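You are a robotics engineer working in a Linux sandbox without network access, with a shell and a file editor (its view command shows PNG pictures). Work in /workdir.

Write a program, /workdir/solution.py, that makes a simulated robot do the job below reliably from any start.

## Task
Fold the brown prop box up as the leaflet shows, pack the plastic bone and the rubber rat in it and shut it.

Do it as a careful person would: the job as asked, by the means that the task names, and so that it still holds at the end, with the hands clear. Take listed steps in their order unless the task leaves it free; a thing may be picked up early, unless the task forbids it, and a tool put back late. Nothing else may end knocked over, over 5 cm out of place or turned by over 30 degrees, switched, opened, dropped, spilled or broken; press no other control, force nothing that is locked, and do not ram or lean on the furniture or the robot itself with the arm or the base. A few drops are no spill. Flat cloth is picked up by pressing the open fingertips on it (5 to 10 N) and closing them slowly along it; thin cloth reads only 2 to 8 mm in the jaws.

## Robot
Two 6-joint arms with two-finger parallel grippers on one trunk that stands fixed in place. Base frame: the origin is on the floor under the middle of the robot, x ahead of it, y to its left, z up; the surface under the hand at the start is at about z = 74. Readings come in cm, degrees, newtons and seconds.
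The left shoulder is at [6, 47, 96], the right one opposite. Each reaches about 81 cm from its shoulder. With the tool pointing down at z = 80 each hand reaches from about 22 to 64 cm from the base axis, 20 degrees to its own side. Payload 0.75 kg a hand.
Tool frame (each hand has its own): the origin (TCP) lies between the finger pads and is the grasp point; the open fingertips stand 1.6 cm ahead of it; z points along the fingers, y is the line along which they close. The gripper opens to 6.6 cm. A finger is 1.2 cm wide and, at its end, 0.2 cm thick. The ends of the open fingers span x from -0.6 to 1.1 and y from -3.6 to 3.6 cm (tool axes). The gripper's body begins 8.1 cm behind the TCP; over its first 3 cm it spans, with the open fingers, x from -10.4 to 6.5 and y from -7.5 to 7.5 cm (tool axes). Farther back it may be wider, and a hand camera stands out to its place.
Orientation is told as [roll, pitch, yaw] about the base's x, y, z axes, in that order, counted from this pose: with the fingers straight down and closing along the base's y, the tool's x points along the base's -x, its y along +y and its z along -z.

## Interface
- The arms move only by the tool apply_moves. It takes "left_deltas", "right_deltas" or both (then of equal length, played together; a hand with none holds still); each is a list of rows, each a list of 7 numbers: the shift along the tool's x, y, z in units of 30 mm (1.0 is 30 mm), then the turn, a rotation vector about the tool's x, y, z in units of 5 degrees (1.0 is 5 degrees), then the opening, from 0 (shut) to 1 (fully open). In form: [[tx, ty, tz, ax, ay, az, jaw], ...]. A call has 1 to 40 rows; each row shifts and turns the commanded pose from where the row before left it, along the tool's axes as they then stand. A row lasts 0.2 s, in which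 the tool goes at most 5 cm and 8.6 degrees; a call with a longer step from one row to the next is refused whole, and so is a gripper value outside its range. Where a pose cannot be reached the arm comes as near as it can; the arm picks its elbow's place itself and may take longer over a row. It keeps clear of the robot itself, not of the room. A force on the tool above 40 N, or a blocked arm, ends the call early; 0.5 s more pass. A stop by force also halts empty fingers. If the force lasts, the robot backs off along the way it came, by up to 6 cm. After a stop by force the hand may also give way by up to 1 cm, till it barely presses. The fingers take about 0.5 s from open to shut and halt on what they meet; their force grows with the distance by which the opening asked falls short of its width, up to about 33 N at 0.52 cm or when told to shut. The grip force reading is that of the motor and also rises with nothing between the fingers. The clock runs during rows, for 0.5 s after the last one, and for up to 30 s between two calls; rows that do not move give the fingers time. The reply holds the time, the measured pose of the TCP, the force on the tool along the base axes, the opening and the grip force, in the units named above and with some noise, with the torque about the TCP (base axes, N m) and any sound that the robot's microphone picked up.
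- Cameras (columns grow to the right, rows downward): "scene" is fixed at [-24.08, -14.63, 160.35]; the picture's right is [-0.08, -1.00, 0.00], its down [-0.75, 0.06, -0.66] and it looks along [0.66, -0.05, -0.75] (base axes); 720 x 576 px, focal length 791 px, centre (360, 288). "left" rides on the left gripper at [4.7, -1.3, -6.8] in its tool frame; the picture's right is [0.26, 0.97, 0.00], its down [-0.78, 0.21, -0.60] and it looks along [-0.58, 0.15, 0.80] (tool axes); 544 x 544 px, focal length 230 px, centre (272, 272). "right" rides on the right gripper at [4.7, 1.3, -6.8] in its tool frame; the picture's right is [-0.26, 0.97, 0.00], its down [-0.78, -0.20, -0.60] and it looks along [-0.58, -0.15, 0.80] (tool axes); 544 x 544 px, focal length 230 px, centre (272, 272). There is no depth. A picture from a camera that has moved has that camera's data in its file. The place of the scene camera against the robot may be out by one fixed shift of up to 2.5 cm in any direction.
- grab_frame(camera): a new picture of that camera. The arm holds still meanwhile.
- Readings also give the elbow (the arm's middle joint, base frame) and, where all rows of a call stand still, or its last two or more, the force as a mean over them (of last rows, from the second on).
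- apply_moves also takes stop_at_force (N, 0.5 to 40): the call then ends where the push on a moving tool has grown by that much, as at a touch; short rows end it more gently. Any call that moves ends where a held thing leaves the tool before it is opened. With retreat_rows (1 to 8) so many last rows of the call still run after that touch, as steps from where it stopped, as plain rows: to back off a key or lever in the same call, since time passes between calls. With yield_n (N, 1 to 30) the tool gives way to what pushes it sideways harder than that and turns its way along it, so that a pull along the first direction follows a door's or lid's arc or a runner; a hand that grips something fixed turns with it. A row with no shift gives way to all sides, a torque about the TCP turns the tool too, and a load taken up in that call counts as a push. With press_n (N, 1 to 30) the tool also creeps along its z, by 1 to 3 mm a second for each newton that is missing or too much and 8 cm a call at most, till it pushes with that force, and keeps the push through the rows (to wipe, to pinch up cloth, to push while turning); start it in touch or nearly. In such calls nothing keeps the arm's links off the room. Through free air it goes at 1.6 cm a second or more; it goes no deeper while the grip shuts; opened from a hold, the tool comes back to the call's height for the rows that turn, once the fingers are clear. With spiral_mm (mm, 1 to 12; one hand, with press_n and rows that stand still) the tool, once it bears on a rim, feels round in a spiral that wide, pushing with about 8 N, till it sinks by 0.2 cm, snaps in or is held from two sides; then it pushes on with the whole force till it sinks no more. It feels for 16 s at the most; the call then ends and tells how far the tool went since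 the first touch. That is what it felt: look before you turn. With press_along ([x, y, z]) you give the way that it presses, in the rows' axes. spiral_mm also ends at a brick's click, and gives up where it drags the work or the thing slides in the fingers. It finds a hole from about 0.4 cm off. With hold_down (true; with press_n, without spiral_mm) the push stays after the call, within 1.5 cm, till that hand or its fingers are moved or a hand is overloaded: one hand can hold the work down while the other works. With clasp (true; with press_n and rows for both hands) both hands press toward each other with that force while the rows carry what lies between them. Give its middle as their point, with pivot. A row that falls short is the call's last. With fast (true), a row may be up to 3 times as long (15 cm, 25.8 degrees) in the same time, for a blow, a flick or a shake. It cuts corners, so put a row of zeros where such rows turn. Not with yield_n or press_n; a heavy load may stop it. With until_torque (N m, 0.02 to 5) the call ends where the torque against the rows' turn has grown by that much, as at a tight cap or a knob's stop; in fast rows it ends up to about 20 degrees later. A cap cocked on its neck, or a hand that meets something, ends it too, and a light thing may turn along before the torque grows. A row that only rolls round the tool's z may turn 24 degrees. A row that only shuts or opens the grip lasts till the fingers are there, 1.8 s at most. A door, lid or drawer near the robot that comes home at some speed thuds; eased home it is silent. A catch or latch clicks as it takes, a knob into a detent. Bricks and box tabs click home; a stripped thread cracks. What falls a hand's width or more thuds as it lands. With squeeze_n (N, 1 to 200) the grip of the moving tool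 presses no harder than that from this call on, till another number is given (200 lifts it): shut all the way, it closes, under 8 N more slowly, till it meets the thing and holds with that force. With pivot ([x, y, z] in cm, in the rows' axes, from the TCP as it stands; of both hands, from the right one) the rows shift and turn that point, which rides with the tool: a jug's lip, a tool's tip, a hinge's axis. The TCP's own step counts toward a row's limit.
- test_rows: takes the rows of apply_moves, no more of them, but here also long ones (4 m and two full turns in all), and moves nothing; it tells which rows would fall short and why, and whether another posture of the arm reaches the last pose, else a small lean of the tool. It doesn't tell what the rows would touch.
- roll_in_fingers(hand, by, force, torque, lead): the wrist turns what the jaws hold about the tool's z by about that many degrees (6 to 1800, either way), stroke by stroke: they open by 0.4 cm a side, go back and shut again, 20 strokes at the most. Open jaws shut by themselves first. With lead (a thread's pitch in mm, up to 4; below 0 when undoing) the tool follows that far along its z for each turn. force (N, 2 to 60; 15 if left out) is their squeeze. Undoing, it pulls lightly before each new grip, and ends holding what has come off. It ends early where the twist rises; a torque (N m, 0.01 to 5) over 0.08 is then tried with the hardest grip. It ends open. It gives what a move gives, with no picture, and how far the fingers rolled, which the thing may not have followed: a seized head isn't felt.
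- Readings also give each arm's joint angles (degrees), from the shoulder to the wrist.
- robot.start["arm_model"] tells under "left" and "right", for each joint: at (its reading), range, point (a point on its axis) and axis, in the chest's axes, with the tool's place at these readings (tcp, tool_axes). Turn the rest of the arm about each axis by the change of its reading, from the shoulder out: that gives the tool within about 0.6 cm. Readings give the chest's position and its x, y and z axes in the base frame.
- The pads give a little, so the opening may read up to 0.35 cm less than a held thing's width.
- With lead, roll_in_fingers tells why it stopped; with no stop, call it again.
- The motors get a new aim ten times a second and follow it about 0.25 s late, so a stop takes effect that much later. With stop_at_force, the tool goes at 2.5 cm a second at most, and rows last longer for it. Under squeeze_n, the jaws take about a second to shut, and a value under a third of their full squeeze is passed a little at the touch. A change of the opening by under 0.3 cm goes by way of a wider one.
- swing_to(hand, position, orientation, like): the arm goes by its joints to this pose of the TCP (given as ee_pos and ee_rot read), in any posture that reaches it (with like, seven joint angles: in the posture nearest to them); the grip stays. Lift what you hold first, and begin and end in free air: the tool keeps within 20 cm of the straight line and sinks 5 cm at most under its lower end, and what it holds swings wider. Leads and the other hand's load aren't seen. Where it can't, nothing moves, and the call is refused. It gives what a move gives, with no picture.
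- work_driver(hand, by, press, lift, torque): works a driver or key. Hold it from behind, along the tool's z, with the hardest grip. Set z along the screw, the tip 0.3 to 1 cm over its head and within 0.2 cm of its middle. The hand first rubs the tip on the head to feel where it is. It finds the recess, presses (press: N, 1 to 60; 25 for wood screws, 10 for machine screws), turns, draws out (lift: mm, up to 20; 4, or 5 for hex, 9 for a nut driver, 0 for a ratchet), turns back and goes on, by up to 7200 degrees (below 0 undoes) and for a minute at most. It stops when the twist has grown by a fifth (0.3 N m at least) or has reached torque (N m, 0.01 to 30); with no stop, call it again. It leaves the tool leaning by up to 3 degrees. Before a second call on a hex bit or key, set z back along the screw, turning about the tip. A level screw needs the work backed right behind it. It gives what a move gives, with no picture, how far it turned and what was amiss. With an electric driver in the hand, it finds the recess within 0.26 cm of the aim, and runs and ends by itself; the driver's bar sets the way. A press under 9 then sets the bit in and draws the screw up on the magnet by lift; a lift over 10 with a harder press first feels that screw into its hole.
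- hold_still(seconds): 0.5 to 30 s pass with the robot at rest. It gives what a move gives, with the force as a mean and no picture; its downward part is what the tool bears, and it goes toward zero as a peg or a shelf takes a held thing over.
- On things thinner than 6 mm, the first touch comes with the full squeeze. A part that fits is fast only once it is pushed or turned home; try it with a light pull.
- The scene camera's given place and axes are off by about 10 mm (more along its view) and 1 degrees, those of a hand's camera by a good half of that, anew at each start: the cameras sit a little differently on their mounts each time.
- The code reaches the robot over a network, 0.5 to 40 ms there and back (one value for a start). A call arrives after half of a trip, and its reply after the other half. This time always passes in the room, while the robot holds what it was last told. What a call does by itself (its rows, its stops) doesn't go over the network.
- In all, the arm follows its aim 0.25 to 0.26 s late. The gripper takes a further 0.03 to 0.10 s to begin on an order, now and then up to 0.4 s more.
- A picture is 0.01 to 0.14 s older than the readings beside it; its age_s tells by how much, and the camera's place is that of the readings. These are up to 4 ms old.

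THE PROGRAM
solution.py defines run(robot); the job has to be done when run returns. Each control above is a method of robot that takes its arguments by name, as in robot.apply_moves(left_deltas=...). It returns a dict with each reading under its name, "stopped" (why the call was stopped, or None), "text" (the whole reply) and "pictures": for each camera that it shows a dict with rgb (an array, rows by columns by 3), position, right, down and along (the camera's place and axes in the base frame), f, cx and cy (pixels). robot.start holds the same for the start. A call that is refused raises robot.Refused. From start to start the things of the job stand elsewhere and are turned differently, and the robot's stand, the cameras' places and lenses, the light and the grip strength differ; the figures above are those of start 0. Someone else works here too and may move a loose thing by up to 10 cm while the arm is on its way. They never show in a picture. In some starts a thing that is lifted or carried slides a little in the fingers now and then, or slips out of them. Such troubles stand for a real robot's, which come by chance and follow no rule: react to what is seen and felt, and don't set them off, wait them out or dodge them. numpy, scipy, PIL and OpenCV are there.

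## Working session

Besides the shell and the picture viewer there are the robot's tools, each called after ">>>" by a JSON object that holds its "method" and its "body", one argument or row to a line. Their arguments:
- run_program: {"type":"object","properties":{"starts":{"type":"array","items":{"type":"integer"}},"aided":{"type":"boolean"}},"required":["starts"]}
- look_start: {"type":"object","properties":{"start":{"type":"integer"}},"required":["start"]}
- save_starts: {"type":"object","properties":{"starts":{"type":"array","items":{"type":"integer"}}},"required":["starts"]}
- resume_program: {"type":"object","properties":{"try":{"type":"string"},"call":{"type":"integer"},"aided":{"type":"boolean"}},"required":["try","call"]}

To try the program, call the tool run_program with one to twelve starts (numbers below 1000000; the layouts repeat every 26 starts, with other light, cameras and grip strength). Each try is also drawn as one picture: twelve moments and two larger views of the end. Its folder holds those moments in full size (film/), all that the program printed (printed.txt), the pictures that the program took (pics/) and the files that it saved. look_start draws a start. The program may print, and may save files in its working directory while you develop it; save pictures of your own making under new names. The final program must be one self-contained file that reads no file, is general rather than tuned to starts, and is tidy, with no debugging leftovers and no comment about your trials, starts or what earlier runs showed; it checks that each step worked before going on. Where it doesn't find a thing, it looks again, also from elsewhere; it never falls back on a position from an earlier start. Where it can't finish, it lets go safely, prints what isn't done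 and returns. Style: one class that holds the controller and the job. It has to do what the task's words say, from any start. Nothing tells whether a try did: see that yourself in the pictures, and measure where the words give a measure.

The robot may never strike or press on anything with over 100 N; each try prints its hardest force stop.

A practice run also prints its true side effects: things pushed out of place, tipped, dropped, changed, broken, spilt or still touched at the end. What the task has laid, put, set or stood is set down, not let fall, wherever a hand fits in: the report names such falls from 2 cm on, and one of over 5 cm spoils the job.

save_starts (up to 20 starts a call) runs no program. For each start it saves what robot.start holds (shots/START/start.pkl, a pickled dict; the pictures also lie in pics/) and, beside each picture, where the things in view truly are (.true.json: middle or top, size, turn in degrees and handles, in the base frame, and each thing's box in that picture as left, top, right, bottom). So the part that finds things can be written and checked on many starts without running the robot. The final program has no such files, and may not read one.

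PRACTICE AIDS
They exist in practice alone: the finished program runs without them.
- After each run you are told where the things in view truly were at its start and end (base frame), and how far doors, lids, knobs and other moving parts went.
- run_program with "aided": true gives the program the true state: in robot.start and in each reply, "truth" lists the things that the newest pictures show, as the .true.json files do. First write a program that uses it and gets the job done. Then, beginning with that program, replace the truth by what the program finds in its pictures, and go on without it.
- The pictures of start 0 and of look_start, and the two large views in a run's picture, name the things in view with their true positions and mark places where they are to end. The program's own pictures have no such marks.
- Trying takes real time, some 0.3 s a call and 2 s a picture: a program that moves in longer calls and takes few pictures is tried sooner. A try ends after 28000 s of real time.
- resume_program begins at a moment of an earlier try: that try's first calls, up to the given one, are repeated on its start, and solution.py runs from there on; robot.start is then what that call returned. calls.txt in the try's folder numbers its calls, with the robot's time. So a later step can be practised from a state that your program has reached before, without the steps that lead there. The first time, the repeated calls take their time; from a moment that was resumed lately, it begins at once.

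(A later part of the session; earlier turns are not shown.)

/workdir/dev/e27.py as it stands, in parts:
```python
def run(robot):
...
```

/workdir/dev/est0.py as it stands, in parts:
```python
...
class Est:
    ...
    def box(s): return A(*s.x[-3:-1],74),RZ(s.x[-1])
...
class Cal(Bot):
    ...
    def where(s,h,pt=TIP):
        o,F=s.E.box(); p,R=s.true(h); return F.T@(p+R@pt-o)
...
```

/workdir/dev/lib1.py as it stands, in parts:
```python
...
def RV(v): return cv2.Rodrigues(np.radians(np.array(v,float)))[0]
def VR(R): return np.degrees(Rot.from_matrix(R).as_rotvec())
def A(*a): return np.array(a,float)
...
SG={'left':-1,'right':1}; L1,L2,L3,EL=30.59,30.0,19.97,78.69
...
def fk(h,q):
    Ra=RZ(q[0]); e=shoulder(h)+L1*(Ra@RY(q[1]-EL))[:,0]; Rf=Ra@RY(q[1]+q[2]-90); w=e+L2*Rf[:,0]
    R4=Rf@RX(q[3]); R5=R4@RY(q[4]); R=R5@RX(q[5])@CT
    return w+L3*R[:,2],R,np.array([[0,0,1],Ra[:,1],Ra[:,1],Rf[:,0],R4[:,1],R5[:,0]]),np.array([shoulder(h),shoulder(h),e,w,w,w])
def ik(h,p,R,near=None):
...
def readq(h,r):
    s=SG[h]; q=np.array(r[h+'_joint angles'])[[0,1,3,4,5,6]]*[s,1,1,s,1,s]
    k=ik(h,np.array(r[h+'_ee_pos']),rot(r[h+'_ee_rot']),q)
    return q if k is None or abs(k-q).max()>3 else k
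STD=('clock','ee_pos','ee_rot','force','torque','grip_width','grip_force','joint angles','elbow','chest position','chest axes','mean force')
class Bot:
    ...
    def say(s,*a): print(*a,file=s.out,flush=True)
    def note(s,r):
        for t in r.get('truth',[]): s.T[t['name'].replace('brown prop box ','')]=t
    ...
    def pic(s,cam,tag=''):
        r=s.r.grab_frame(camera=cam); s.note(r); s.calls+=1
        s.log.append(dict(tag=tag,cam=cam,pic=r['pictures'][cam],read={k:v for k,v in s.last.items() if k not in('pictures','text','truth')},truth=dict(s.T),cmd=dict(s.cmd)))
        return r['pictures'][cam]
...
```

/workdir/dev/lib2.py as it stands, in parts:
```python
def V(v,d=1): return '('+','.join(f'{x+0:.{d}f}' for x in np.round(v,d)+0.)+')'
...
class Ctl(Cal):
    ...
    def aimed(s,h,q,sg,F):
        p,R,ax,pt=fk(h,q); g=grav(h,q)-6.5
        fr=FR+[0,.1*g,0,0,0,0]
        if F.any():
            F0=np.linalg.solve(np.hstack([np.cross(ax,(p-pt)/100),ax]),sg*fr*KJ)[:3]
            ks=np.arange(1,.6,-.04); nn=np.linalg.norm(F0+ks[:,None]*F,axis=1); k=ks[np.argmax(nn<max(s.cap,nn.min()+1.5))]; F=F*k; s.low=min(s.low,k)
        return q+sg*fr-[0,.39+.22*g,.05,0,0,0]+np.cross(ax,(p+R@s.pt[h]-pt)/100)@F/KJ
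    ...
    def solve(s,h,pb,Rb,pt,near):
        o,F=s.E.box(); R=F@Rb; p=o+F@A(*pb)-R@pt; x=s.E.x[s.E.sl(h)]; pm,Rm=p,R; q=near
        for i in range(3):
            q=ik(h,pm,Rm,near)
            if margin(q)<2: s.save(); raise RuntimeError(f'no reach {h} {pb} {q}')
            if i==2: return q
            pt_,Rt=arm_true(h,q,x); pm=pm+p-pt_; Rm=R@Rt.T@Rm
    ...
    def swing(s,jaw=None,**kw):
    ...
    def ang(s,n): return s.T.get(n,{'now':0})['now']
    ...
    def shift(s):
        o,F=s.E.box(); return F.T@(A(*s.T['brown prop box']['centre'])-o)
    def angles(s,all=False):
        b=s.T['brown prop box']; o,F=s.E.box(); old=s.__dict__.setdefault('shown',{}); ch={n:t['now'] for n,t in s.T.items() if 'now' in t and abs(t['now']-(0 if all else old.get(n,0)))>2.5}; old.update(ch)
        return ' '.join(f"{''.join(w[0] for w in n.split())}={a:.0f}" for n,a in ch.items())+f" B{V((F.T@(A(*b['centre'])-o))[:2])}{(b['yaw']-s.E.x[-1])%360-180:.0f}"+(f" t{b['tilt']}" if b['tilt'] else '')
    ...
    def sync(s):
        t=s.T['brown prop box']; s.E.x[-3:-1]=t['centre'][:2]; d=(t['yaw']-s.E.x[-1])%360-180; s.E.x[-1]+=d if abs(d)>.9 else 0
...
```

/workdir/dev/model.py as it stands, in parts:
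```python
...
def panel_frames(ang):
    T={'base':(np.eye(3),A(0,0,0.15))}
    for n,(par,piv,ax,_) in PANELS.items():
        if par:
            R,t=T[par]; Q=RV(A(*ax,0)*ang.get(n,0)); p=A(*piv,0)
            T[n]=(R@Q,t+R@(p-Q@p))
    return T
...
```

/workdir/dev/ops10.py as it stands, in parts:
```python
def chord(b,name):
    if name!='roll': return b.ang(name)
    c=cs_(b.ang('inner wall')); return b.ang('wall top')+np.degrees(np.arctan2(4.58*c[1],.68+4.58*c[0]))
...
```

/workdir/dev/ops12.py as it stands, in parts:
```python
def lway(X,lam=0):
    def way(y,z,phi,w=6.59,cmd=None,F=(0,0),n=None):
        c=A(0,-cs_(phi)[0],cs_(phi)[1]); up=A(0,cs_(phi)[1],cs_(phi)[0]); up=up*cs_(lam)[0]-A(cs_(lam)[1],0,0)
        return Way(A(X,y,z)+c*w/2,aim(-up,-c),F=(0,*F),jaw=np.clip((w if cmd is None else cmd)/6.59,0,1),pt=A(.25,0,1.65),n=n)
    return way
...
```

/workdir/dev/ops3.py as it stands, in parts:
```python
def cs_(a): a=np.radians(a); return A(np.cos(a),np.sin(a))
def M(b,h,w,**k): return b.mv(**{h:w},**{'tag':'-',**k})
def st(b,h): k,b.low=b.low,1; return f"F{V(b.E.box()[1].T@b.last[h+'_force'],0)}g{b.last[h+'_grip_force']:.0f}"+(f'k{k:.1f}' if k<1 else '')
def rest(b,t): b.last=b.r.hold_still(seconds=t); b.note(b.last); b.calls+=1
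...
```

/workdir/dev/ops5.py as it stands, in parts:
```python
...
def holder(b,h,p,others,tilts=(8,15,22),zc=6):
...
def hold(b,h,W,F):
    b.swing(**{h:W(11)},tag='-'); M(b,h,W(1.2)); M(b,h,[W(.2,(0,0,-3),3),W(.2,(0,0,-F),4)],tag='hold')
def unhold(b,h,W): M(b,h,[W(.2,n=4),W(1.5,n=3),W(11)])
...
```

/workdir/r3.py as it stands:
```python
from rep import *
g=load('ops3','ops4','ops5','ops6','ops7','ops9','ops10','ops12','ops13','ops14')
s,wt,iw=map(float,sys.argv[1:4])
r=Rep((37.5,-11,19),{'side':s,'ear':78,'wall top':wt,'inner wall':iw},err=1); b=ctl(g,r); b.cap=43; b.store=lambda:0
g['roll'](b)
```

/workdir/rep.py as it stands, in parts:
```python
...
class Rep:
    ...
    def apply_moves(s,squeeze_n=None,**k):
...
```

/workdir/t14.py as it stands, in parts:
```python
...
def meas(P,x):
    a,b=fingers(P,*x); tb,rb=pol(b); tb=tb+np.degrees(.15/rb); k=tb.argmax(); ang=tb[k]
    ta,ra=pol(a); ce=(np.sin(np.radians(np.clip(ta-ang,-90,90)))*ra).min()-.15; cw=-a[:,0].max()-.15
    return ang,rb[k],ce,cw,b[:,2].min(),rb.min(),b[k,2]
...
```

```bash
cd /workdir; cat > dev/ctl2.py <<'E'
import re
def row(s,h,q,sg,F,jaw):
    p,R=fk(h,s.aimed(h,q,sg,F)+s.bias[h])[:2]; p0,Ra=s.cmd[h]; d=Ra.T@(p-p0); w=VR(Ra.T@R)
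    k=min(1,4.8/max(np.linalg.norm(d),1e-9),8.4/max(np.linalg.norm(w),1e-9)); d,w=d*k,w*k
    s.cmd[h]=(p0+Ra@d,Ra@RV(w))
    return [float(x) for x in (*d/3,*w/5,jaw)]
def play(s,seq,learn=.5,tag='',pre=True,retry=2,**kw):
    s.__dict__.setdefault('bias',{h:np.zeros(6) for h in SG}); done=0; note=''
    for attempt in range(retry+1):
        rows={h:[] for h in seq}; idx=[]; m0={h:readq(h,s.last) for h in seq}
        at={h:s.q[h] if np.linalg.norm(s.F[h])>5 else m0[h] for h in seq}; run={h:np.zeros(6) for h in seq}
        def add():
            for h in seq: rows[h].append(s.row(h,s.q[h],s.sg[h],s.F[h],s.jaw[h]))
            idx.append(i)
        for i in range(done,len(next(iter(seq.values())))):
            flip=False
            for h in seq:
                d=seq[h][i][0]-at[h]; go=(d*s.sg[h]>0)|(abs(d)>.12); new=np.where(go,np.sign(d),s.sg[h])
                run[h]=np.where(new==s.sg[h],run[h],0)+go*abs(d); at[h]=np.where(go,seq[h][i][0],at[h]); flip|=(abs(new-s.sg[h])*FR).max()>.9; s.sg[h]=new
            if pre and flip: add()
            for h in seq: s.q[h],s.F[h],s.jaw[h]=seq[h][i]
            add()
        add()
        for k in range(0,len(idx),40):
            r=s.r.apply_moves(**{h+'_deltas':rows[h][k:k+40] for h in seq},**kw); s.last=r; s.note(r); s.calls+=1
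            if r['stopped']: break
        for h in seq: s.rec.append(dict(h=h,qc=ik(h,*s.cmd[h],s.q[h]),qm=readq(h,r),qd=s.q[h],sg=s.sg[h],F=r[h+'_force'],T=r[h+'_torque'],Fd=s.F[h],stop=r['stopped'],n=s.calls,bias=s.bias[h]))
        if not r['stopped']: break
        m=re.search(r'row (\d+)',r['stopped']); done=idx[min(len(idx)-1,k+(int(m.group(1))-1 if m else 0))]; note+=f"[stop {done} {r['stopped'][-60:] if 'force on' not in r['stopped'] else ''}]"
        for h in SG:
            s.cmd[h]=s.meas(h); s.bias[h]=np.zeros(6)
            if h in seq: s.q[h]=readq(h,r); s.sg[h]=np.zeros(6); s.F[h]=np.zeros(3)
            elif s.F[h].any():
                s.last=s.r.apply_moves(**{h+'_deltas':[s.row(h,s.q[h],s.sg[h],s.F[h]*t,s.jaw[h]) for t in(.3,.6,.8,1,1)]}); s.calls+=1; note+=f"rehold{s.last[h+'_force'][2]:.0f}"
    extra=[l for l in r['text'].split('\n') if l.split(':')[0].replace('left_','').replace('right_','') not in STD and 'allow a turn' not in l and 'stops so far' not in l and 'stopped' not in l]
    out=''
    for h in seq:
        p,R=s.meas(h); pd,Rd=fk(h,s.q[h])[:2]; o,F=s.E.box()
        e=p+R@s.pt[h]-pd-Rd@s.pt[h]
        out+=f" {h[0]} {V(s.where(h,s.pt[h]))} e{V(F.T@e)} F{V(F.T@r[h+'_force'],0)} w{r[h+'_grip_width']:.1f}"
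        if 'out of reach' in r['text']: s.cmd[h]=(p,R); s.q[h]=readq(h,r); s.F[h]=np.zeros(3); s.sg[h]=np.zeros(6)
        elif not r['stopped'] and learn and not s.F[h].any():
            s.bias[h]=s.bias[h]+.5*np.clip(s.q[h]-readq(h,r),-2,2)*(run[h]>.7)
    extra=note+' '.join(extra).replace(' hand','').replace('out of reach, approached as far as the arm can','OUT').split('(the readings')[0].split('; the commanded')[0]
    if tag!='-': s.say(f"#{s.calls} {tag}{out} |",s.angles(),extra[:90])
    elif extra: s.say(f"  !{s.calls}{out}",extra[:90])
    return r
Ctl.play=play; Ctl.row=row
def store(s): pickle.dump({k:getattr(s,k) for k in 'E cmd q jaw T calls sg F pt bias'.split()}|dict(E=(s.E.x,s.E.P)),open(f'state{s.calls}.pkl','wb'))
Ctl.store=store
E
cat > dev/ops15.py <<'E'
ROLL=np.array([
 # fw  wt  iw   a   roll  w
 (0,   50,  0, 3.6, 44, 0),
 (2,   68,  4, 3.4, 44, 0),
 (25,  76,  6, 3.3, 44, 1.5),
 (50,  76,  6, 3.2, 44, 4.5),
 (70,  78,  6, 3.1, 42, 5.5),
 (80,  90, 10, 3.0, 35, 5.5),
 (84,  92, 22, 3.0, 28, 0),
 (88,  92, 38, 3.2, 21, 0),
 (90,  90, 58, 3.5, 15, 0),
 (90,  90, 72, 3.7, 12, 0),
 (90,  90, 84, 3.7, 10, 0),
 (90,  90, 92, 3.7, 6, 0)])
def roll_way(b,u,X=0,dy=0,off=0,n=None,force=1,sq=0,phi_=None):
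    f,wt,iw,a,phi,w=[np.interp(u,np.arange(len(ROLL)),ROLL[:,k]) for k in range(6)]
    if phi_ is not None: phi=phi_
    P=panel_frames({'front wall':f,'wall top':wt,'inner wall':iw})['inner wall']; th=f+wt+iw
    q=(P[0]@[0,14.24+a,-.15]+P[1])[1:]+(off+np.interp(th,[50,70,150,200],[.7,.25,.15,0]))*cs_(th-90)
    H=A(8.67,.15)+.15*cs_(f-90); fit=np.linalg.solve(np.array([cs_(f),cs_(-phi)]).T,H-q)[1] if u>4.5 else 0
    w=w if u<=5 else np.interp(u,[5,6],[5.5,max(fit,.9)]); p=q+w*cs_(-phi)
    F=np.interp(u,[0,1,4,5,7,9],[0,2.5,3,5,5,3])*cs_(th+90) if u<=5 else A(np.interp(u,[5,7,9,11],[0,-3,-2.5,-1]),np.interp(u,[5,7,9,11],[-5,-5,-3,-3]))
    return lway(X)(p[0]+b.shift()[1]+dy,p[1],phi,w,w-sq,F=F*force,n=n)
def roll(b,FH=25):
    b.sync(); h='left'; w=lambda u,**k:roll_way(b,u,**k)
    KEY=[w(0,off=3)]+[w(u) for u in range(12)]
    W=holder(b,'right',(0,-4,0),KEY,tilts=(15,22,28),zc=7.5); hold(b,'right',W,FH); b.sync()
    def show(): b.pic(h); b.say('   ',st(b,h),*[b.ang(n) for n in('front wall','wall top','inner wall','left side','right side','left front ear','right front ear')])
    s=w(0,off=2); s.p[2]+=7; b.swing(left=s,tag='roll'); b.pic(h); b.sync(); M(b,h,w(0,off=2))
    for u in range(1,12):
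        r=M(b,h,[w(x,n=1) for x in np.linspace(u-1,u,6)[1:]],tag=f'u{u}',learn=0,squeeze_n=40); show()
        if u in(5,9): b.store()
    for sq in(.3,1): M(b,h,w(11,sq=sq,n=4),tag=f'sq{sq}',learn=0); show()
    b.store(); d=b.shift(); o=lway(0); M(b,h,[o(8.85+d[1],1.2,6,1,0,n=2),o(10+d[1],1.2,6,3.5,n=4),o(10+d[1],1.2,6,3.5,n=3)],tag='open',learn=0); show()
    if b.ang('wall top')>70 and b.ang('inner wall')>75: M(b,h,o(11,9,6,3.5)); unhold(b,'right',W); show()
    b.say(b.angles(True))
E
sed -i "s/g=load('ops3'/g=load('ctl2','ops3'/; s/'ops14')/'ops14','ops15')/" r3.py; cat >> r3.py <<'E'
n=len(r.film); r.show([4,5,6,7,8,9,10,11,13,15],(37.5,-11,19),views=((0,0),),ctr=(0,11,6),sc=10,size=(190,200))
E
python r3.py 80 52 1 | cut -c1-190 | grep -v '^    F' | tail -19
```

```text
holder 1.9 {}
#3 hold r (0.0,-4.1,0.3) e(0.0,-0.1,0.1) F(-5,-2,37) w-0.0 | ls=80 rs=80 lfe=78 rfe=78 lbe=78 rbe=78 wt=52 B(0.0,0.0)0  {rF1/b:14 rF-1/b:13}
#4 roll l (-0.1,18.5,8.6) e(-0.1,0.0,0.1) F(1,2,16) w0.0 |  B(0.0,0.0)0  {rF1/b:15 rF-1/b:14}
#7 u1 l (0.0,14.9,4.3) e(0.0,-0.2,0.2) F(-6,19,13) w-0.0 | fw=4 wt=65 iw=5 B(0.0,0.0)0  {rF1/b:22 rF-1/b:21 lF-1/iw:1}
#9 u2 l (0.0,12.8,5.7) e(0.0,-0.1,0.1) F(-6,21,13) w1.5 | wt=80 iw=9 B(0.0,0.0)0  {lF-1/iw:3 rF1/b:21 rF-1/b:20 lF1/iw:3}
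#11 u3 l (0.0,11.2,5.5) e(0.0,0.0,0.0) F(-6,24,14) w4.5 | fw=1 wt=92 iw=12 B(0.0,0.0)0  {lF1/iw:4 rF1/b:19 rF-1/b:18}
#13 u4 l (0.1,9.2,4.9) e(0.1,0.0,0.0) F(-5,24,14) w5.5 | wt=120 B(0.0,0.0)-0  {lF1/iw:5 rF1/b:18 rF-1/b:18}
#15 u5 l (0.1,8.2,3.6) e(0.1,0.1,-0.2) F(-5,24,15) w5.5 | lfe=86 rfe=86 wt=142 B(0.0,0.0)-0  {lF1/iw:5 rF1/b:18 rF-1/b:18}
#17 u6 l (0.1,7.7,2.7) e(0.1,0.4,-0.7) F(-6,27,13) w3.9 | wt=149 B(0.0,0.0)-0  {lF1/iw:5 rF1/b:18 rF-1/b:18}
#19 u7 l (0.1,7.4,2.2) e(0.1,0.2,-0.4) F(-6,30,13) w3.6 | lfe=90 rfe=90 wt=153 B(0.0,0.0)0  {lF1/iw:5 rF1/b:18 rF-1/b:18 lfe/iw:1 rfe/iw:1}
#21 u8 l (0.1,7.3,1.8) e(0.1,0.0,0.0) F(-6,32,14) w2.9 | lfe=94 rfe=94 B(0.0,0.0)0  {lF1/iw:6 rF1/b:18 rF-1/b:18 lfe/iw:2 rfe/iw:2 lFmax:38 fw/iw:2}
#23 u9 l (0.1,7.5,1.6) e(0.1,-0.2,0.2) F(-6,34,14) w2.2 | iw=15 B(0.0,0.0)0  {lF1/iw:6 rF1/b:18 rF-1/b:18 lfe/iw:2 rfe/iw:2 fw/iw:3 lFmax:39}
#25 u10 l (0.0,7.9,1.4) e(0.0,-0.2,0.2) F(-7,35,13) w1.4 |  B(0.0,-0.1)0  {lF1/iw:5 rF1/b:18 rF-1/b:18 lfe/iw:2 rfe/iw:2 fw/iw:3 lFmax:39}
#27 u11 l (0.0,8.2,1.4) e(0.0,-0.2,0.1) F(-7,37,12) w0.9 |  B(0.0,0.0)0  {lF1/iw:4 rF1/b:18 rF-1/b:18 lfe/iw:2 rfe/iw:2 fw/iw:3 lFmax:40}
#29 sq0.3 l (0.0,8.3,1.3) e(0.0,-0.1,0.1) F(-7,35,12) w0.6 |  B(0.0,0.0)0  {lF1/iw:4 rF1/b:17 rF-1/b:17 lfe/iw:2 rfe/iw:2 fw/iw:2 lFmax:39}
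#31 sq1 l (0.0,8.4,1.3) e(0.0,0.0,0.0) F(-6,33,13) w0.0 |  B(0.0,-0.1)0  {lF1/iw:5 rF1/b:18 rF-1/b:18 lfe/iw:2 rfe/iw:2 fw/iw:3 lF-1/iw:3}
#33 open l (0.0,8.0,1.7) e(0.0,-0.2,0.3) F(-6,30,12) w3.5 | lfe=90 rfe=90 wt=150 B(0.0,-0.2)0  {lF1/iw:5 lF-1/iw:2 rF1/b:27 rF-1/b:26 lfe/iw:2 rfe/iw:2 fw/iw:2 lFmax:40}
ls=81 rs=81 lfe=90 rfe=90 lbe=78 rbe=78 wt=150 iw=13 B(0.0,-0.2)0 {}
```

View /workdir/v/a.png

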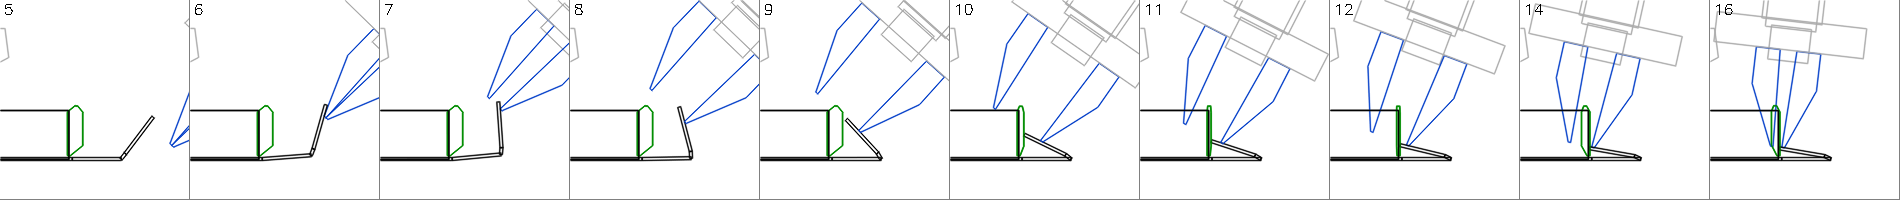

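```bash
cd /workdir; cat > dev/ops15.py <<'E'
ROLL=np.array([
 # fw  wt  iw   a   roll  w
 (47,  52,  1, 2.6, 46, 2.5),
 (56,  58,  3, 2.6, 46, 3.5),
 (65,  66,  5, 2.6, 45, 4.5),
 (72,  75,  7, 2.7, 43, 5.2),
 (77,  84,  9, 2.8, 40, 5.5),
 (81,  92, 12, 2.9, 35, 5.5),
 (84,  92, 24, 3.0, 28, 0),
 (88,  92, 38, 3.2, 21, 0),
 (90,  90, 58, 3.5, 15, 0),
 (90,  90, 72, 3.7, 12, 0),
 (90,  90, 84, 3.7, 10, 0),
 (90,  90, 92, 3.7, 6, 0)])
def roll_way(b,u,X=0,dy=0,off=0,n=None,force=1,sq=0,phi_=None):
    f,wt,iw,a,phi,w=[np.interp(u,np.arange(len(ROLL)),ROLL[:,k]) for k in range(6)]
    if phi_ is not None: phi=phi_
    P=panel_frames({'front wall':f,'wall top':wt,'inner wall':iw})['inner wall']; th=f+wt+iw
    q=(P[0]@[0,14.24+a,-.15]+P[1])[1:]+(off+np.interp(th,[100,150,200],[.2,.15,0]))*cs_(th-90)
    H=A(8.67,.15)+.15*cs_(f-90); fit=np.linalg.solve(np.array([cs_(f),-cs_(-phi)]).T,q-H)[1] if u>4.5 else 0
    w=w if u<=5 else np.interp(u,[5,6],[5.5,max(fit,.9)]); p=q+w*cs_(-phi)
    F=np.interp(u,[0,2,4,5],[0,1.5,3,5])*cs_(th+90) if u<=5 else A(np.interp(u,[5,7,9,11],[0,-3,-2.5,-1]),np.interp(u,[5,7,9,11],[-5,-5,-3,-3]))
    return lway(X)(p[0]+b.shift()[1]+dy,p[1],phi,w,w-sq,F=F*force,n=n)
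def roll(b,FH=25,ph=50):
    b.sync(); h='left'; w=lambda u,**k:roll_way(b,u,**k); o=lway(0); t0=chord(b,'roll')
    def on(f,n=2,off=0):
        p=A(8.67,.15)+(.3+off)*cs_(f-90)+4.4*cs_(f); return o(p[0]+b.shift()[1],max(p[1],.4),ph,0,F=2*cs_(f+90)*(off==0),n=n)
    def pin(f,ww,dz=0,k=0,n=2):
        phi=max(-5,85-t0-f); p=A(8.67,.15)+5.1*cs_(f)+(2.8+dz)*cs_(90-phi)+ww/2*cs_(-phi); return o(p[0]+b.shift()[1],p[1],phi,ww,F=k*cs_(f+90),n=n)
    KEY=[pin(0,3.2),pin(35,0),on(20),on(88)]+[w(u) for u in range(12)]
    W=holder(b,'right',(0,-4,0),KEY,tilts=(15,22,28),zc=7.5); hold(b,'right',W,FH); b.sync()
    def show(): b.pic(h); b.say('   ',st(b,h),*[b.ang(n) for n in('front wall','wall top','inner wall','left side','right side','left front ear','right front ear')])
    b.swing(left=pin(0,3.2,8),tag='roll'); b.pic(h); b.sync()
    M(b,h,[pin(0,3.2,4)]); M(b,h,[pin(0,3.2),pin(0,0,n=5),pin(0,0,n=3)],squeeze_n=25,tag='pinch',learn=0)
    M(b,h,[pin(f,0,k=min(6,f/3)) for f in(10,20,30,36)],tag='lift'); rest(b,3); show()
    M(b,h,[pin(22,0),pin(22,3.2,n=4),pin(22,3.2,4),o(19,6,ph,0),o(17,1,ph,0)],tag='back',learn=0); f0=b.ang('front wall')
    for fs in((f0-5,f0+5,f0+15),(48,60),(72,80,88)): M(b,h,[on(f) for f in fs],tag=f'f{fs[-1]}')
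    rest(b,3); show(); M(b,h,[on(65),on(45,off=.5),w(0,off=1.5)],tag='off'); show(); b.store()
    for u in range(1,12):
        r=M(b,h,[w(x,n=1) for x in np.linspace(u-1,u,6)[(u>1):]],tag=f'u{u}',learn=0,squeeze_n=40); show()
        if u in(5,9): b.store()
    for sq in(.3,1): M(b,h,w(11,sq=sq,n=4),tag=f'sq{sq}',learn=0); show()
    b.store(); d=b.shift(); M(b,h,[o(8.85+d[1],1.2,6,1,0,n=2),o(10+d[1],1.2,6,3.5,n=4),o(10+d[1],1.2,6,3.5,n=3)],tag='open',learn=0); show()
    if b.ang('wall top')>70 and b.ang('inner wall')>75: M(b,h,o(11,9,6,3.5)); unhold(b,'right',W); show()
    b.say(b.angles(True))
E
sed -i 's/r.show(\[4,5,6,7,8,9,10,11,13,15\]/r.show([8,9,10,11,12,14,16,18,20,23]/' r3.py
python r3.py 80 52 1 | cut -c1-190 | grep -v '^    F' | tail -21
```

```text
#8 lift l (0.1,12.3,6.2) e(0.1,-0.4,0.3) F(-8,36,1) w0.2 | fw=38 wt=54 B(0.0,0.0)0  {lF1/iw:19 lF-1/iw:16 rF1/b:22 rF-1/b:21 lFmax:38}
#11 back l (0.0,17.0,1.0) e(0.0,0.0,0.0) F(-4,12,18) w-0.0 | fw=18 wt=52 B(0.0,0.0)0  {lF1/iw:17 lF-1/iw:16 rF1/b:17 rF-1/b:17}
#12 f32.6 l (0.1,12.6,2.2) e(0.1,0.1,-0.1) F(0,3,-16) w-0.0 | fw=34 B(0.0,0.0)0  {rF1/b:19 rF-1/b:19 lF-1/wt:6}
#13 f60 l (0.1,11.3,3.5) e(0.1,0.2,-0.3) F(1,3,-16) w-0.0 | lfe=81 rfe=81 fw=56 B(0.0,0.0)0  {lF-1/fw:4 lF-1/wt:3 rF1/b:18 rF-1/b:18}
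#14 f88 l (0.1,9.3,4.4) e(0.1,0.2,-0.2) F(-7,24,13) w-0.0 | lfe=90 rfe=90 fw=84 B(0.0,0.0)0  {lF-1/fw:5 rF1/b:18 rF-1/b:18}
#17 off l (0.1,14.1,6.4) e(0.1,0.0,0.0) F(4,-16,-15) w2.5 | lfe=78 rfe=78 fw=46 B(0.0,0.0)0  {lF-1/fw:4 rF1/b:18 rF-1/b:18}
#19 u1 l (0.0,11.4,6.1) e(0.0,0.0,0.1) F(-6,21,12) w3.5 | fw=54 wt=59 iw=3 B(0.0,0.0)0  {rF1/b:17 rF-1/b:17 lF-1/iw:1}
#21 u2 l (0.0,10.2,5.6) e(0.0,0.0,0.0) F(-6,21,13) w4.5 | lfe=83 rfe=83 fw=62 wt=66 B(0.0,0.0)0  {lF-1/iw:1 rF1/b:17 rF-1/b:17}
#23 u3 l (0.0,9.2,4.8) e(0.0,0.0,0.0) F(-6,23,13) w5.2 | fw=70 wt=74 iw=7 B(0.0,0.0)0  {lF-1/iw:2 rF1/b:17 rF-1/b:17}
#25 u4 l (0.0,8.5,4.2) e(0.0,0.0,0.1) F(-5,24,15) w5.5 | ls=84 rs=84 lfe=95 rfe=95 fw=77 wt=81 B(0.0,0.0)0  {lF-1/iw:4 rF1/b:17 rF-1/b:17 lfe/iw:1 rfe/iw:1}
#27 u5 l (0.0,8.1,3.4) e(0.0,0.0,0.0) F(-5,24,16) w5.5 | ls=90 rs=90 lfe=91 rfe=91 fw=80 wt=90 iw=14 B(0.0,0.0)0  {lF-1/iw:6 rF1/b:17 rF-1/b:17 lfe/iw:3 rfe/iw:3}
#29 u6 l (0.1,7.2,3.5) e(0.1,-0.1,0.2) F(-5,27,17) w3.9 | fw=84 wt=86 iw=25 B(0.0,-0.1)0  {lF-1/iw:7 rF1/b:17 rF-1/b:17 lfe/iw:7 rfe/iw:7 lF1/fw:8}
#31 u7 l (0.1,7.1,2.8) e(0.1,-0.1,0.2) F(-5,30,16) w3.6 | fw=88 wt=90 iw=35 B(0.0,-0.1)0  {lF1/fw:6 lF-1/iw:6 rF1/b:17 rF-1/b:17 lfe/iw:5 rfe/iw:7 lFmax:39 lfe/wt:4 rfe/wt:8}
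#33 u8 l (0.1,7.3,2.1) e(0.1,-0.1,0.3) F(-6,34,16) w3.0 | iw=52 B(0.0,-0.1)0  {lF1/fw:10 lF-1/iw:5 rF1/b:17 rF-1/b:18 lfe/wt:6 lfe/iw:1 rfe/wt:6 rfe/iw:1 lFmax:43}
#35 u9 l (0.1,7.6,1.7) e(0.1,-0.1,0.4) F(-7,38,16) w2.2 | iw=68 B(0.0,-0.1)-0  {lF1/fw:9 lF-1/iw:5 rF1/b:18 rF-1/b:18 lfe/wt:5 lfe/iw:1 rfe/wt:10 rfe/iw:1 lFmax:43}
#37 u10 l (0.1,8.0,1.4) e(0.1,-0.1,0.2) F(-7,37,14) w1.5 | iw=82 B(0.0,-0.1)-0  {lF1/fw:8 lF-1/iw:4 rF1/b:18 rF-1/b:18 lfe/wt:10 lfe/iw:2 rfe/wt:5 rfe/iw:2 lFmax:42}
#39 u11 l (0.1,8.2,1.2) e(0.1,-0.1,0.0) F(-5,30,11) w1.1 | wt=87 iw=90 B(0.0,-0.1)-0 sound: click {lF1/fw:13 lF-1/iw:18 rF1/b:18 rF-1/b:18 lfe/fw:1 lfe/wt:10 lfe/iw:7 rfe/fw:1 rfe/wt:10 rfe/
#43 sq0.3 l (0.0,8.5,1.2) e(0.0,0.1,-0.1) F(1,-6,4) w1.0 |  B(-0.1,0.2)-1 [stop 1 F stop row 3]rehold6 {lF1/fw:27 lF-1/iw:32 rF1/b:24 rF-1/b:25 lfe/fw:1 lfe/wt:4 lfe/iw:13 rfe/fw:1 rfe/wt:4 
#45 sq1 l (0.0,8.8,1.2) e(0.0,0.2,-0.1) F(7,-31,-5) w1.0 |  B(-0.2,0.5)-1  {lF1/fw:33 lF-1/iw:37 rF1/b:5 rF-1/b:7 lfe/fw:1 lfe/wt:4 lfe/iw:15 rfe/fw:1 rfe/wt:4 rfe/iw:15 lFmax:44}
#47 open l (0.0,8.7,1.6) e(0.0,-0.1,0.2) F(0,-3,-10) w3.5 |  B(-0.3,0.7)-1  {lF1/fw:32 lF-1/iw:38 rF1/b:5 rF-1/b:7 lfe/fw:1 lfe/wt:5 lfe/iw:16 rfe/fw:1 rfe/wt:5 rfe/iw:16 lFmax:43}
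ls=90 rs=90 lfe=90 rfe=90 lbe=78 rbe=78 fw=89 wt=87 iw=90 B(-0.3,0.7)-1 {}
```

View /workdir/v/a.png

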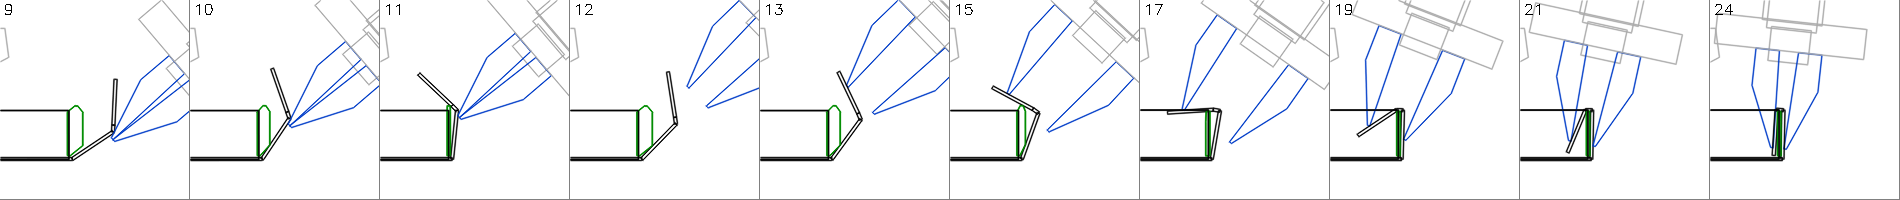

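```bash
cd /workdir && cat m2.sh && cat lg.sh && cat dev/ops15.py && cat dev/e26.py && cat dev/ctl2.py
```

```text
#!/bin/sh
./mk.sh dev/ctl2.py dev/ops3.py dev/ops4.py dev/ops5.py dev/ops6.py dev/ops7.py dev/ops9.py dev/ops10.py dev/ops12.py dev/ops13.py dev/ops14.py "$@"
#!/bin/sh
r=$1; shift
for s in "$@"; do echo "== $s"; sed -n '/BEGIN/,$p' runs/${r}_start$s/log.txt | grep -v -e BEGIN -e ^FLAP -e '^look' | sed -e "s/stopped: //" | cut -c1-${W:-230}; done
ROLL=np.array([
 # fw  wt  iw   a   roll  w
 (47,  52,  1, 2.6, 46, 2.5),
 (56,  58,  3, 2.6, 46, 3.5),
 (65,  66,  5, 2.6, 45, 4.5),
 (72,  75,  7, 2.7, 43, 5.2),
 (77,  84,  9, 2.8, 40, 5.5),
 (81,  92, 12, 2.9, 35, 5.5),
 (84,  92, 24, 3.0, 28, 0),
 (88,  92, 38, 3.2, 21, 0),
 (90,  90, 58, 3.5, 15, 0),
 (90,  90, 72, 3.7, 12, 0),
 (90,  90, 84, 3.7, 10, 0),
 (90,  90, 92, 3.7, 6, 0)])
def roll_way(b,u,X=0,dy=0,off=0,n=None,force=1,sq=0,phi_=None):
    f,wt,iw,a,phi,w=[np.interp(u,np.arange(len(ROLL)),ROLL[:,k]) for k in range(6)]
    if phi_ is not None: phi=phi_
    P=panel_frames({'front wall':f,'wall top':wt,'inner wall':iw})['inner wall']; th=f+wt+iw
    q=(P[0]@[0,14.24+a,-.15]+P[1])[1:]+(off+np.interp(th,[100,150,200],[.2,.15,0]))*cs_(th-90)
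    H=A(8.67,.15)+.15*cs_(f-90); fit=np.linalg.solve(np.array([cs_(f),-cs_(-phi)]).T,q-H)[1] if u>4.5 else 0
    w=w if u<=5 else np.interp(u,[5,6],[5.5,max(fit,.9)]); p=q+w*cs_(-phi)
    F=np.interp(u,[0,2,4,5],[0,1.5,3,5])*cs_(th+90) if u<=5 else A(np.interp(u,[5,7,9,11],[0,-3,-2.5,-1]),np.interp(u,[5,7,9,11],[-5,-5,-3,-3]))
    return lway(X)(p[0]+b.shift()[1]+dy,p[1],phi,w,w-sq,F=F*force,n=n)
def roll(b,FH=25,ph=50):
    b.sync(); h='left'; w=lambda u,**k:roll_way(b,u,**k); o=lway(0); t0=chord(b,'roll')
    def on(f,n=2,off=0):
        p=A(8.67,.15)+(.3+off)*cs_(f-90)+4.4*cs_(f); return o(p[0]+b.shift()[1],max(p[1],.4),ph,0,F=2*cs_(f+90)*(off==0),n=n)
    def pin(f,ww,dz=0,k=0,n=2):
        phi=max(-5,85-t0-f); p=A(8.67,.15)+5.1*cs_(f)+(2.8+dz)*cs_(90-phi)+ww/2*cs_(-phi); return o(p[0]+b.shift()[1],p[1],phi,ww,F=k*cs_(f+90),n=n)
    KEY=[pin(0,3.2),pin(35,0),on(20),on(88)]+[w(u) for u in range(12)]
    W=holder(b,'right',(0,-4,0),KEY,tilts=(15,22,28),zc=7.5); hold(b,'right',W,FH); b.sync()
    def show(): b.pic(h); b.say('   ',st(b,h),*[b.ang(n) for n in('front wall','wall top','inner wall','left side','right side','left front ear','right front ear')])
    b.swing(left=pin(0,3.2,8),tag='roll'); b.pic(h); b.sync()
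    M(b,h,[pin(0,3.2,4)]); M(b,h,[pin(0,3.2),pin(0,0,n=5),pin(0,0,n=3)],squeeze_n=25,tag='pinch',learn=0)
    M(b,h,[pin(f,0,k=min(6,f/3)) for f in(10,20,30,36)],tag='lift'); rest(b,3); show()
    M(b,h,[pin(22,0),pin(22,3.2,n=4),pin(22,3.2,4),o(19,6,ph,0),o(17,1,ph,0)],tag='back',learn=0); f0=b.ang('front wall')
    for fs in((f0-5,f0+5,f0+15),(48,60),(72,80,88)): M(b,h,[on(f) for f in fs],tag=f'f{fs[-1]}')
    rest(b,3); show(); M(b,h,[on(65),on(45,off=.5),w(0,off=1.5)],tag='off'); show(); b.store()
    for u in range(1,12):
        r=M(b,h,[w(x,n=1) for x in np.linspace(u-1,u,6)[(u>1):]],tag=f'u{u}',learn=0,squeeze_n=40); show()
        if u in(5,9): b.store()
    for sq in(.3,1): M(b,h,w(11,sq=sq,n=4),tag=f'sq{sq}',learn=0); show()
    b.store(); d=b.shift(); M(b,h,[o(8.85+d[1],1.2,6,1,0,n=2),o(10+d[1],1.2,6,3.5,n=4),o(10+d[1],1.2,6,3.5,n=3)],tag='open',learn=0); show()
    if b.ang('wall top')>70 and b.ang('inner wall')>75: M(b,h,o(11,9,6,3.5)); unhold(b,'right',W); show()
    b.say(b.angles(True))
def run(robot):
    b=Ctl(robot); b.load('/workdir/runs/040_start15/state319.pkl'); b.say('BEGIN'); b.cap=43
    try:
        roll(b)
    except RuntimeError as e: b.say(e)
    b.pic('scene'); b.store(); b.save()
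import re
def row(s,h,q,sg,F,jaw):
    p,R=fk(h,s.aimed(h,q,sg,F)+s.bias[h])[:2]; p0,Ra=s.cmd[h]; d=Ra.T@(p-p0); w=VR(Ra.T@R)
    k=min(1,4.8/max(np.linalg.norm(d),1e-9),8.4/max(np.linalg.norm(w),1e-9)); d,w=d*k,w*k
    s.cmd[h]=(p0+Ra@d,Ra@RV(w))
    return [float(x) for x in (*d/3,*w/5,jaw)]
def play(s,seq,learn=.5,tag='',pre=True,retry=2,**kw):
    s.__dict__.setdefault('bias',{h:np.zeros(6) for h in SG}); done=0; note=''
    for attempt in range(retry+1):
        rows={h:[] for h in seq}; idx=[]; m0={h:readq(h,s.last) for h in seq}
        at={h:s.q[h] if np.linalg.norm(s.F[h])>5 else m0[h] for h in seq}; run={h:np.zeros(6) for h in seq}
        def add():
            for h in seq: rows[h].append(s.row(h,s.q[h],s.sg[h],s.F[h],s.jaw[h]))
            idx.append(i)
        for i in range(done,len(next(iter(seq.values())))):
            flip=False
            for h in seq:
                d=seq[h][i][0]-at[h]; go=(d*s.sg[h]>0)|(abs(d)>.12); new=np.where(go,np.sign(d),s.sg[h])
                run[h]=np.where(new==s.sg[h],run[h],0)+go*abs(d); at[h]=np.where(go,seq[h][i][0],at[h]); flip|=(abs(new-s.sg[h])*FR).max()>.9; s.sg[h]=new
            if pre and flip: add()
            for h in seq: s.q[h],s.F[h],s.jaw[h]=seq[h][i]
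            add()
        add()
        for k in range(0,len(idx),40):
            r=s.r.apply_moves(**{h+'_deltas':rows[h][k:k+40] for h in seq},**kw); s.last=r; s.note(r); s.calls+=1
            if r['stopped']: break
        for h in seq: s.rec.append(dict(h=h,qc=ik(h,*s.cmd[h],s.q[h]),qm=readq(h,r),qd=s.q[h],sg=s.sg[h],F=r[h+'_force'],T=r[h+'_torque'],Fd=s.F[h],stop=r['stopped'],n=s.calls,bias=s.bias[h]))
        if not r['stopped']: break
        m=re.search(r'row (\d+)',r['stopped']); done=idx[min(len(idx)-1,k+(int(m.group(1))-1 if m else 0))]; note+=f"[stop {done} {r['stopped'][-60:] if 'force on' not in r['stopped'] else ''}]"
        for h in SG:
            s.cmd[h]=s.meas(h); s.bias[h]=np.zeros(6)
            if h in seq: s.q[h]=readq(h,r); s.sg[h]=np.zeros(6); s.F[h]=np.zeros(3)
            elif s.F[h].any():
                s.last=s.r.apply_moves(**{h+'_deltas':[s.row(h,s.q[h],s.sg[h],s.F[h]*t,s.jaw[h]) for t in(.3,.6,.8,1,1)]}); s.calls+=1; note+=f"rehold{s.last[h+'_force'][2]:.0f}"
    extra=[l for l in r['text'].split('\n') if l.split(':')[0].replace('left_','').replace('right_','') not in STD and 'allow a turn' not in l and 'stops so far' not in l and 'stopped' not in l]
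    out=''
    for h in seq:
        p,R=s.meas(h); pd,Rd=fk(h,s.q[h])[:2]; o,F=s.E.box()
        e=p+R@s.pt[h]-pd-Rd@s.pt[h]
        out+=f" {h[0]} {V(s.where(h,s.pt[h]))} e{V(F.T@e)} F{V(F.T@r[h+'_force'],0)} w{r[h+'_grip_width']:.1f}"
        if 'out of reach' in r['text']: s.cmd[h]=(p,R); s.q[h]=readq(h,r); s.F[h]=np.zeros(3); s.sg[h]=np.zeros(6)
        elif not r['stopped'] and learn and not s.F[h].any():
            s.bias[h]=s.bias[h]+.5*np.clip(s.q[h]-readq(h,r),-2,2)*(run[h]>.7)
    extra=note+' '.join(extra).replace(' hand','').replace('out of reach, approached as far as the arm can','OUT').split('(the readings')[0].split('; the commanded')[0]
    if tag!='-': s.say(f"#{s.calls} {tag}{out} |",s.angles(),extra[:90])
    elif extra: s.say(f"  !{s.calls}{out}",extra[:90])
    return r
Ctl.play=play; Ctl.row=row
def store(s): pickle.dump({k:getattr(s,k) for k in 'E cmd q jaw T calls sg F pt bias'.split()}|dict(E=(s.E.x,s.E.P)),open(f'state{s.calls}.pkl','wb'))
Ctl.store=store
```

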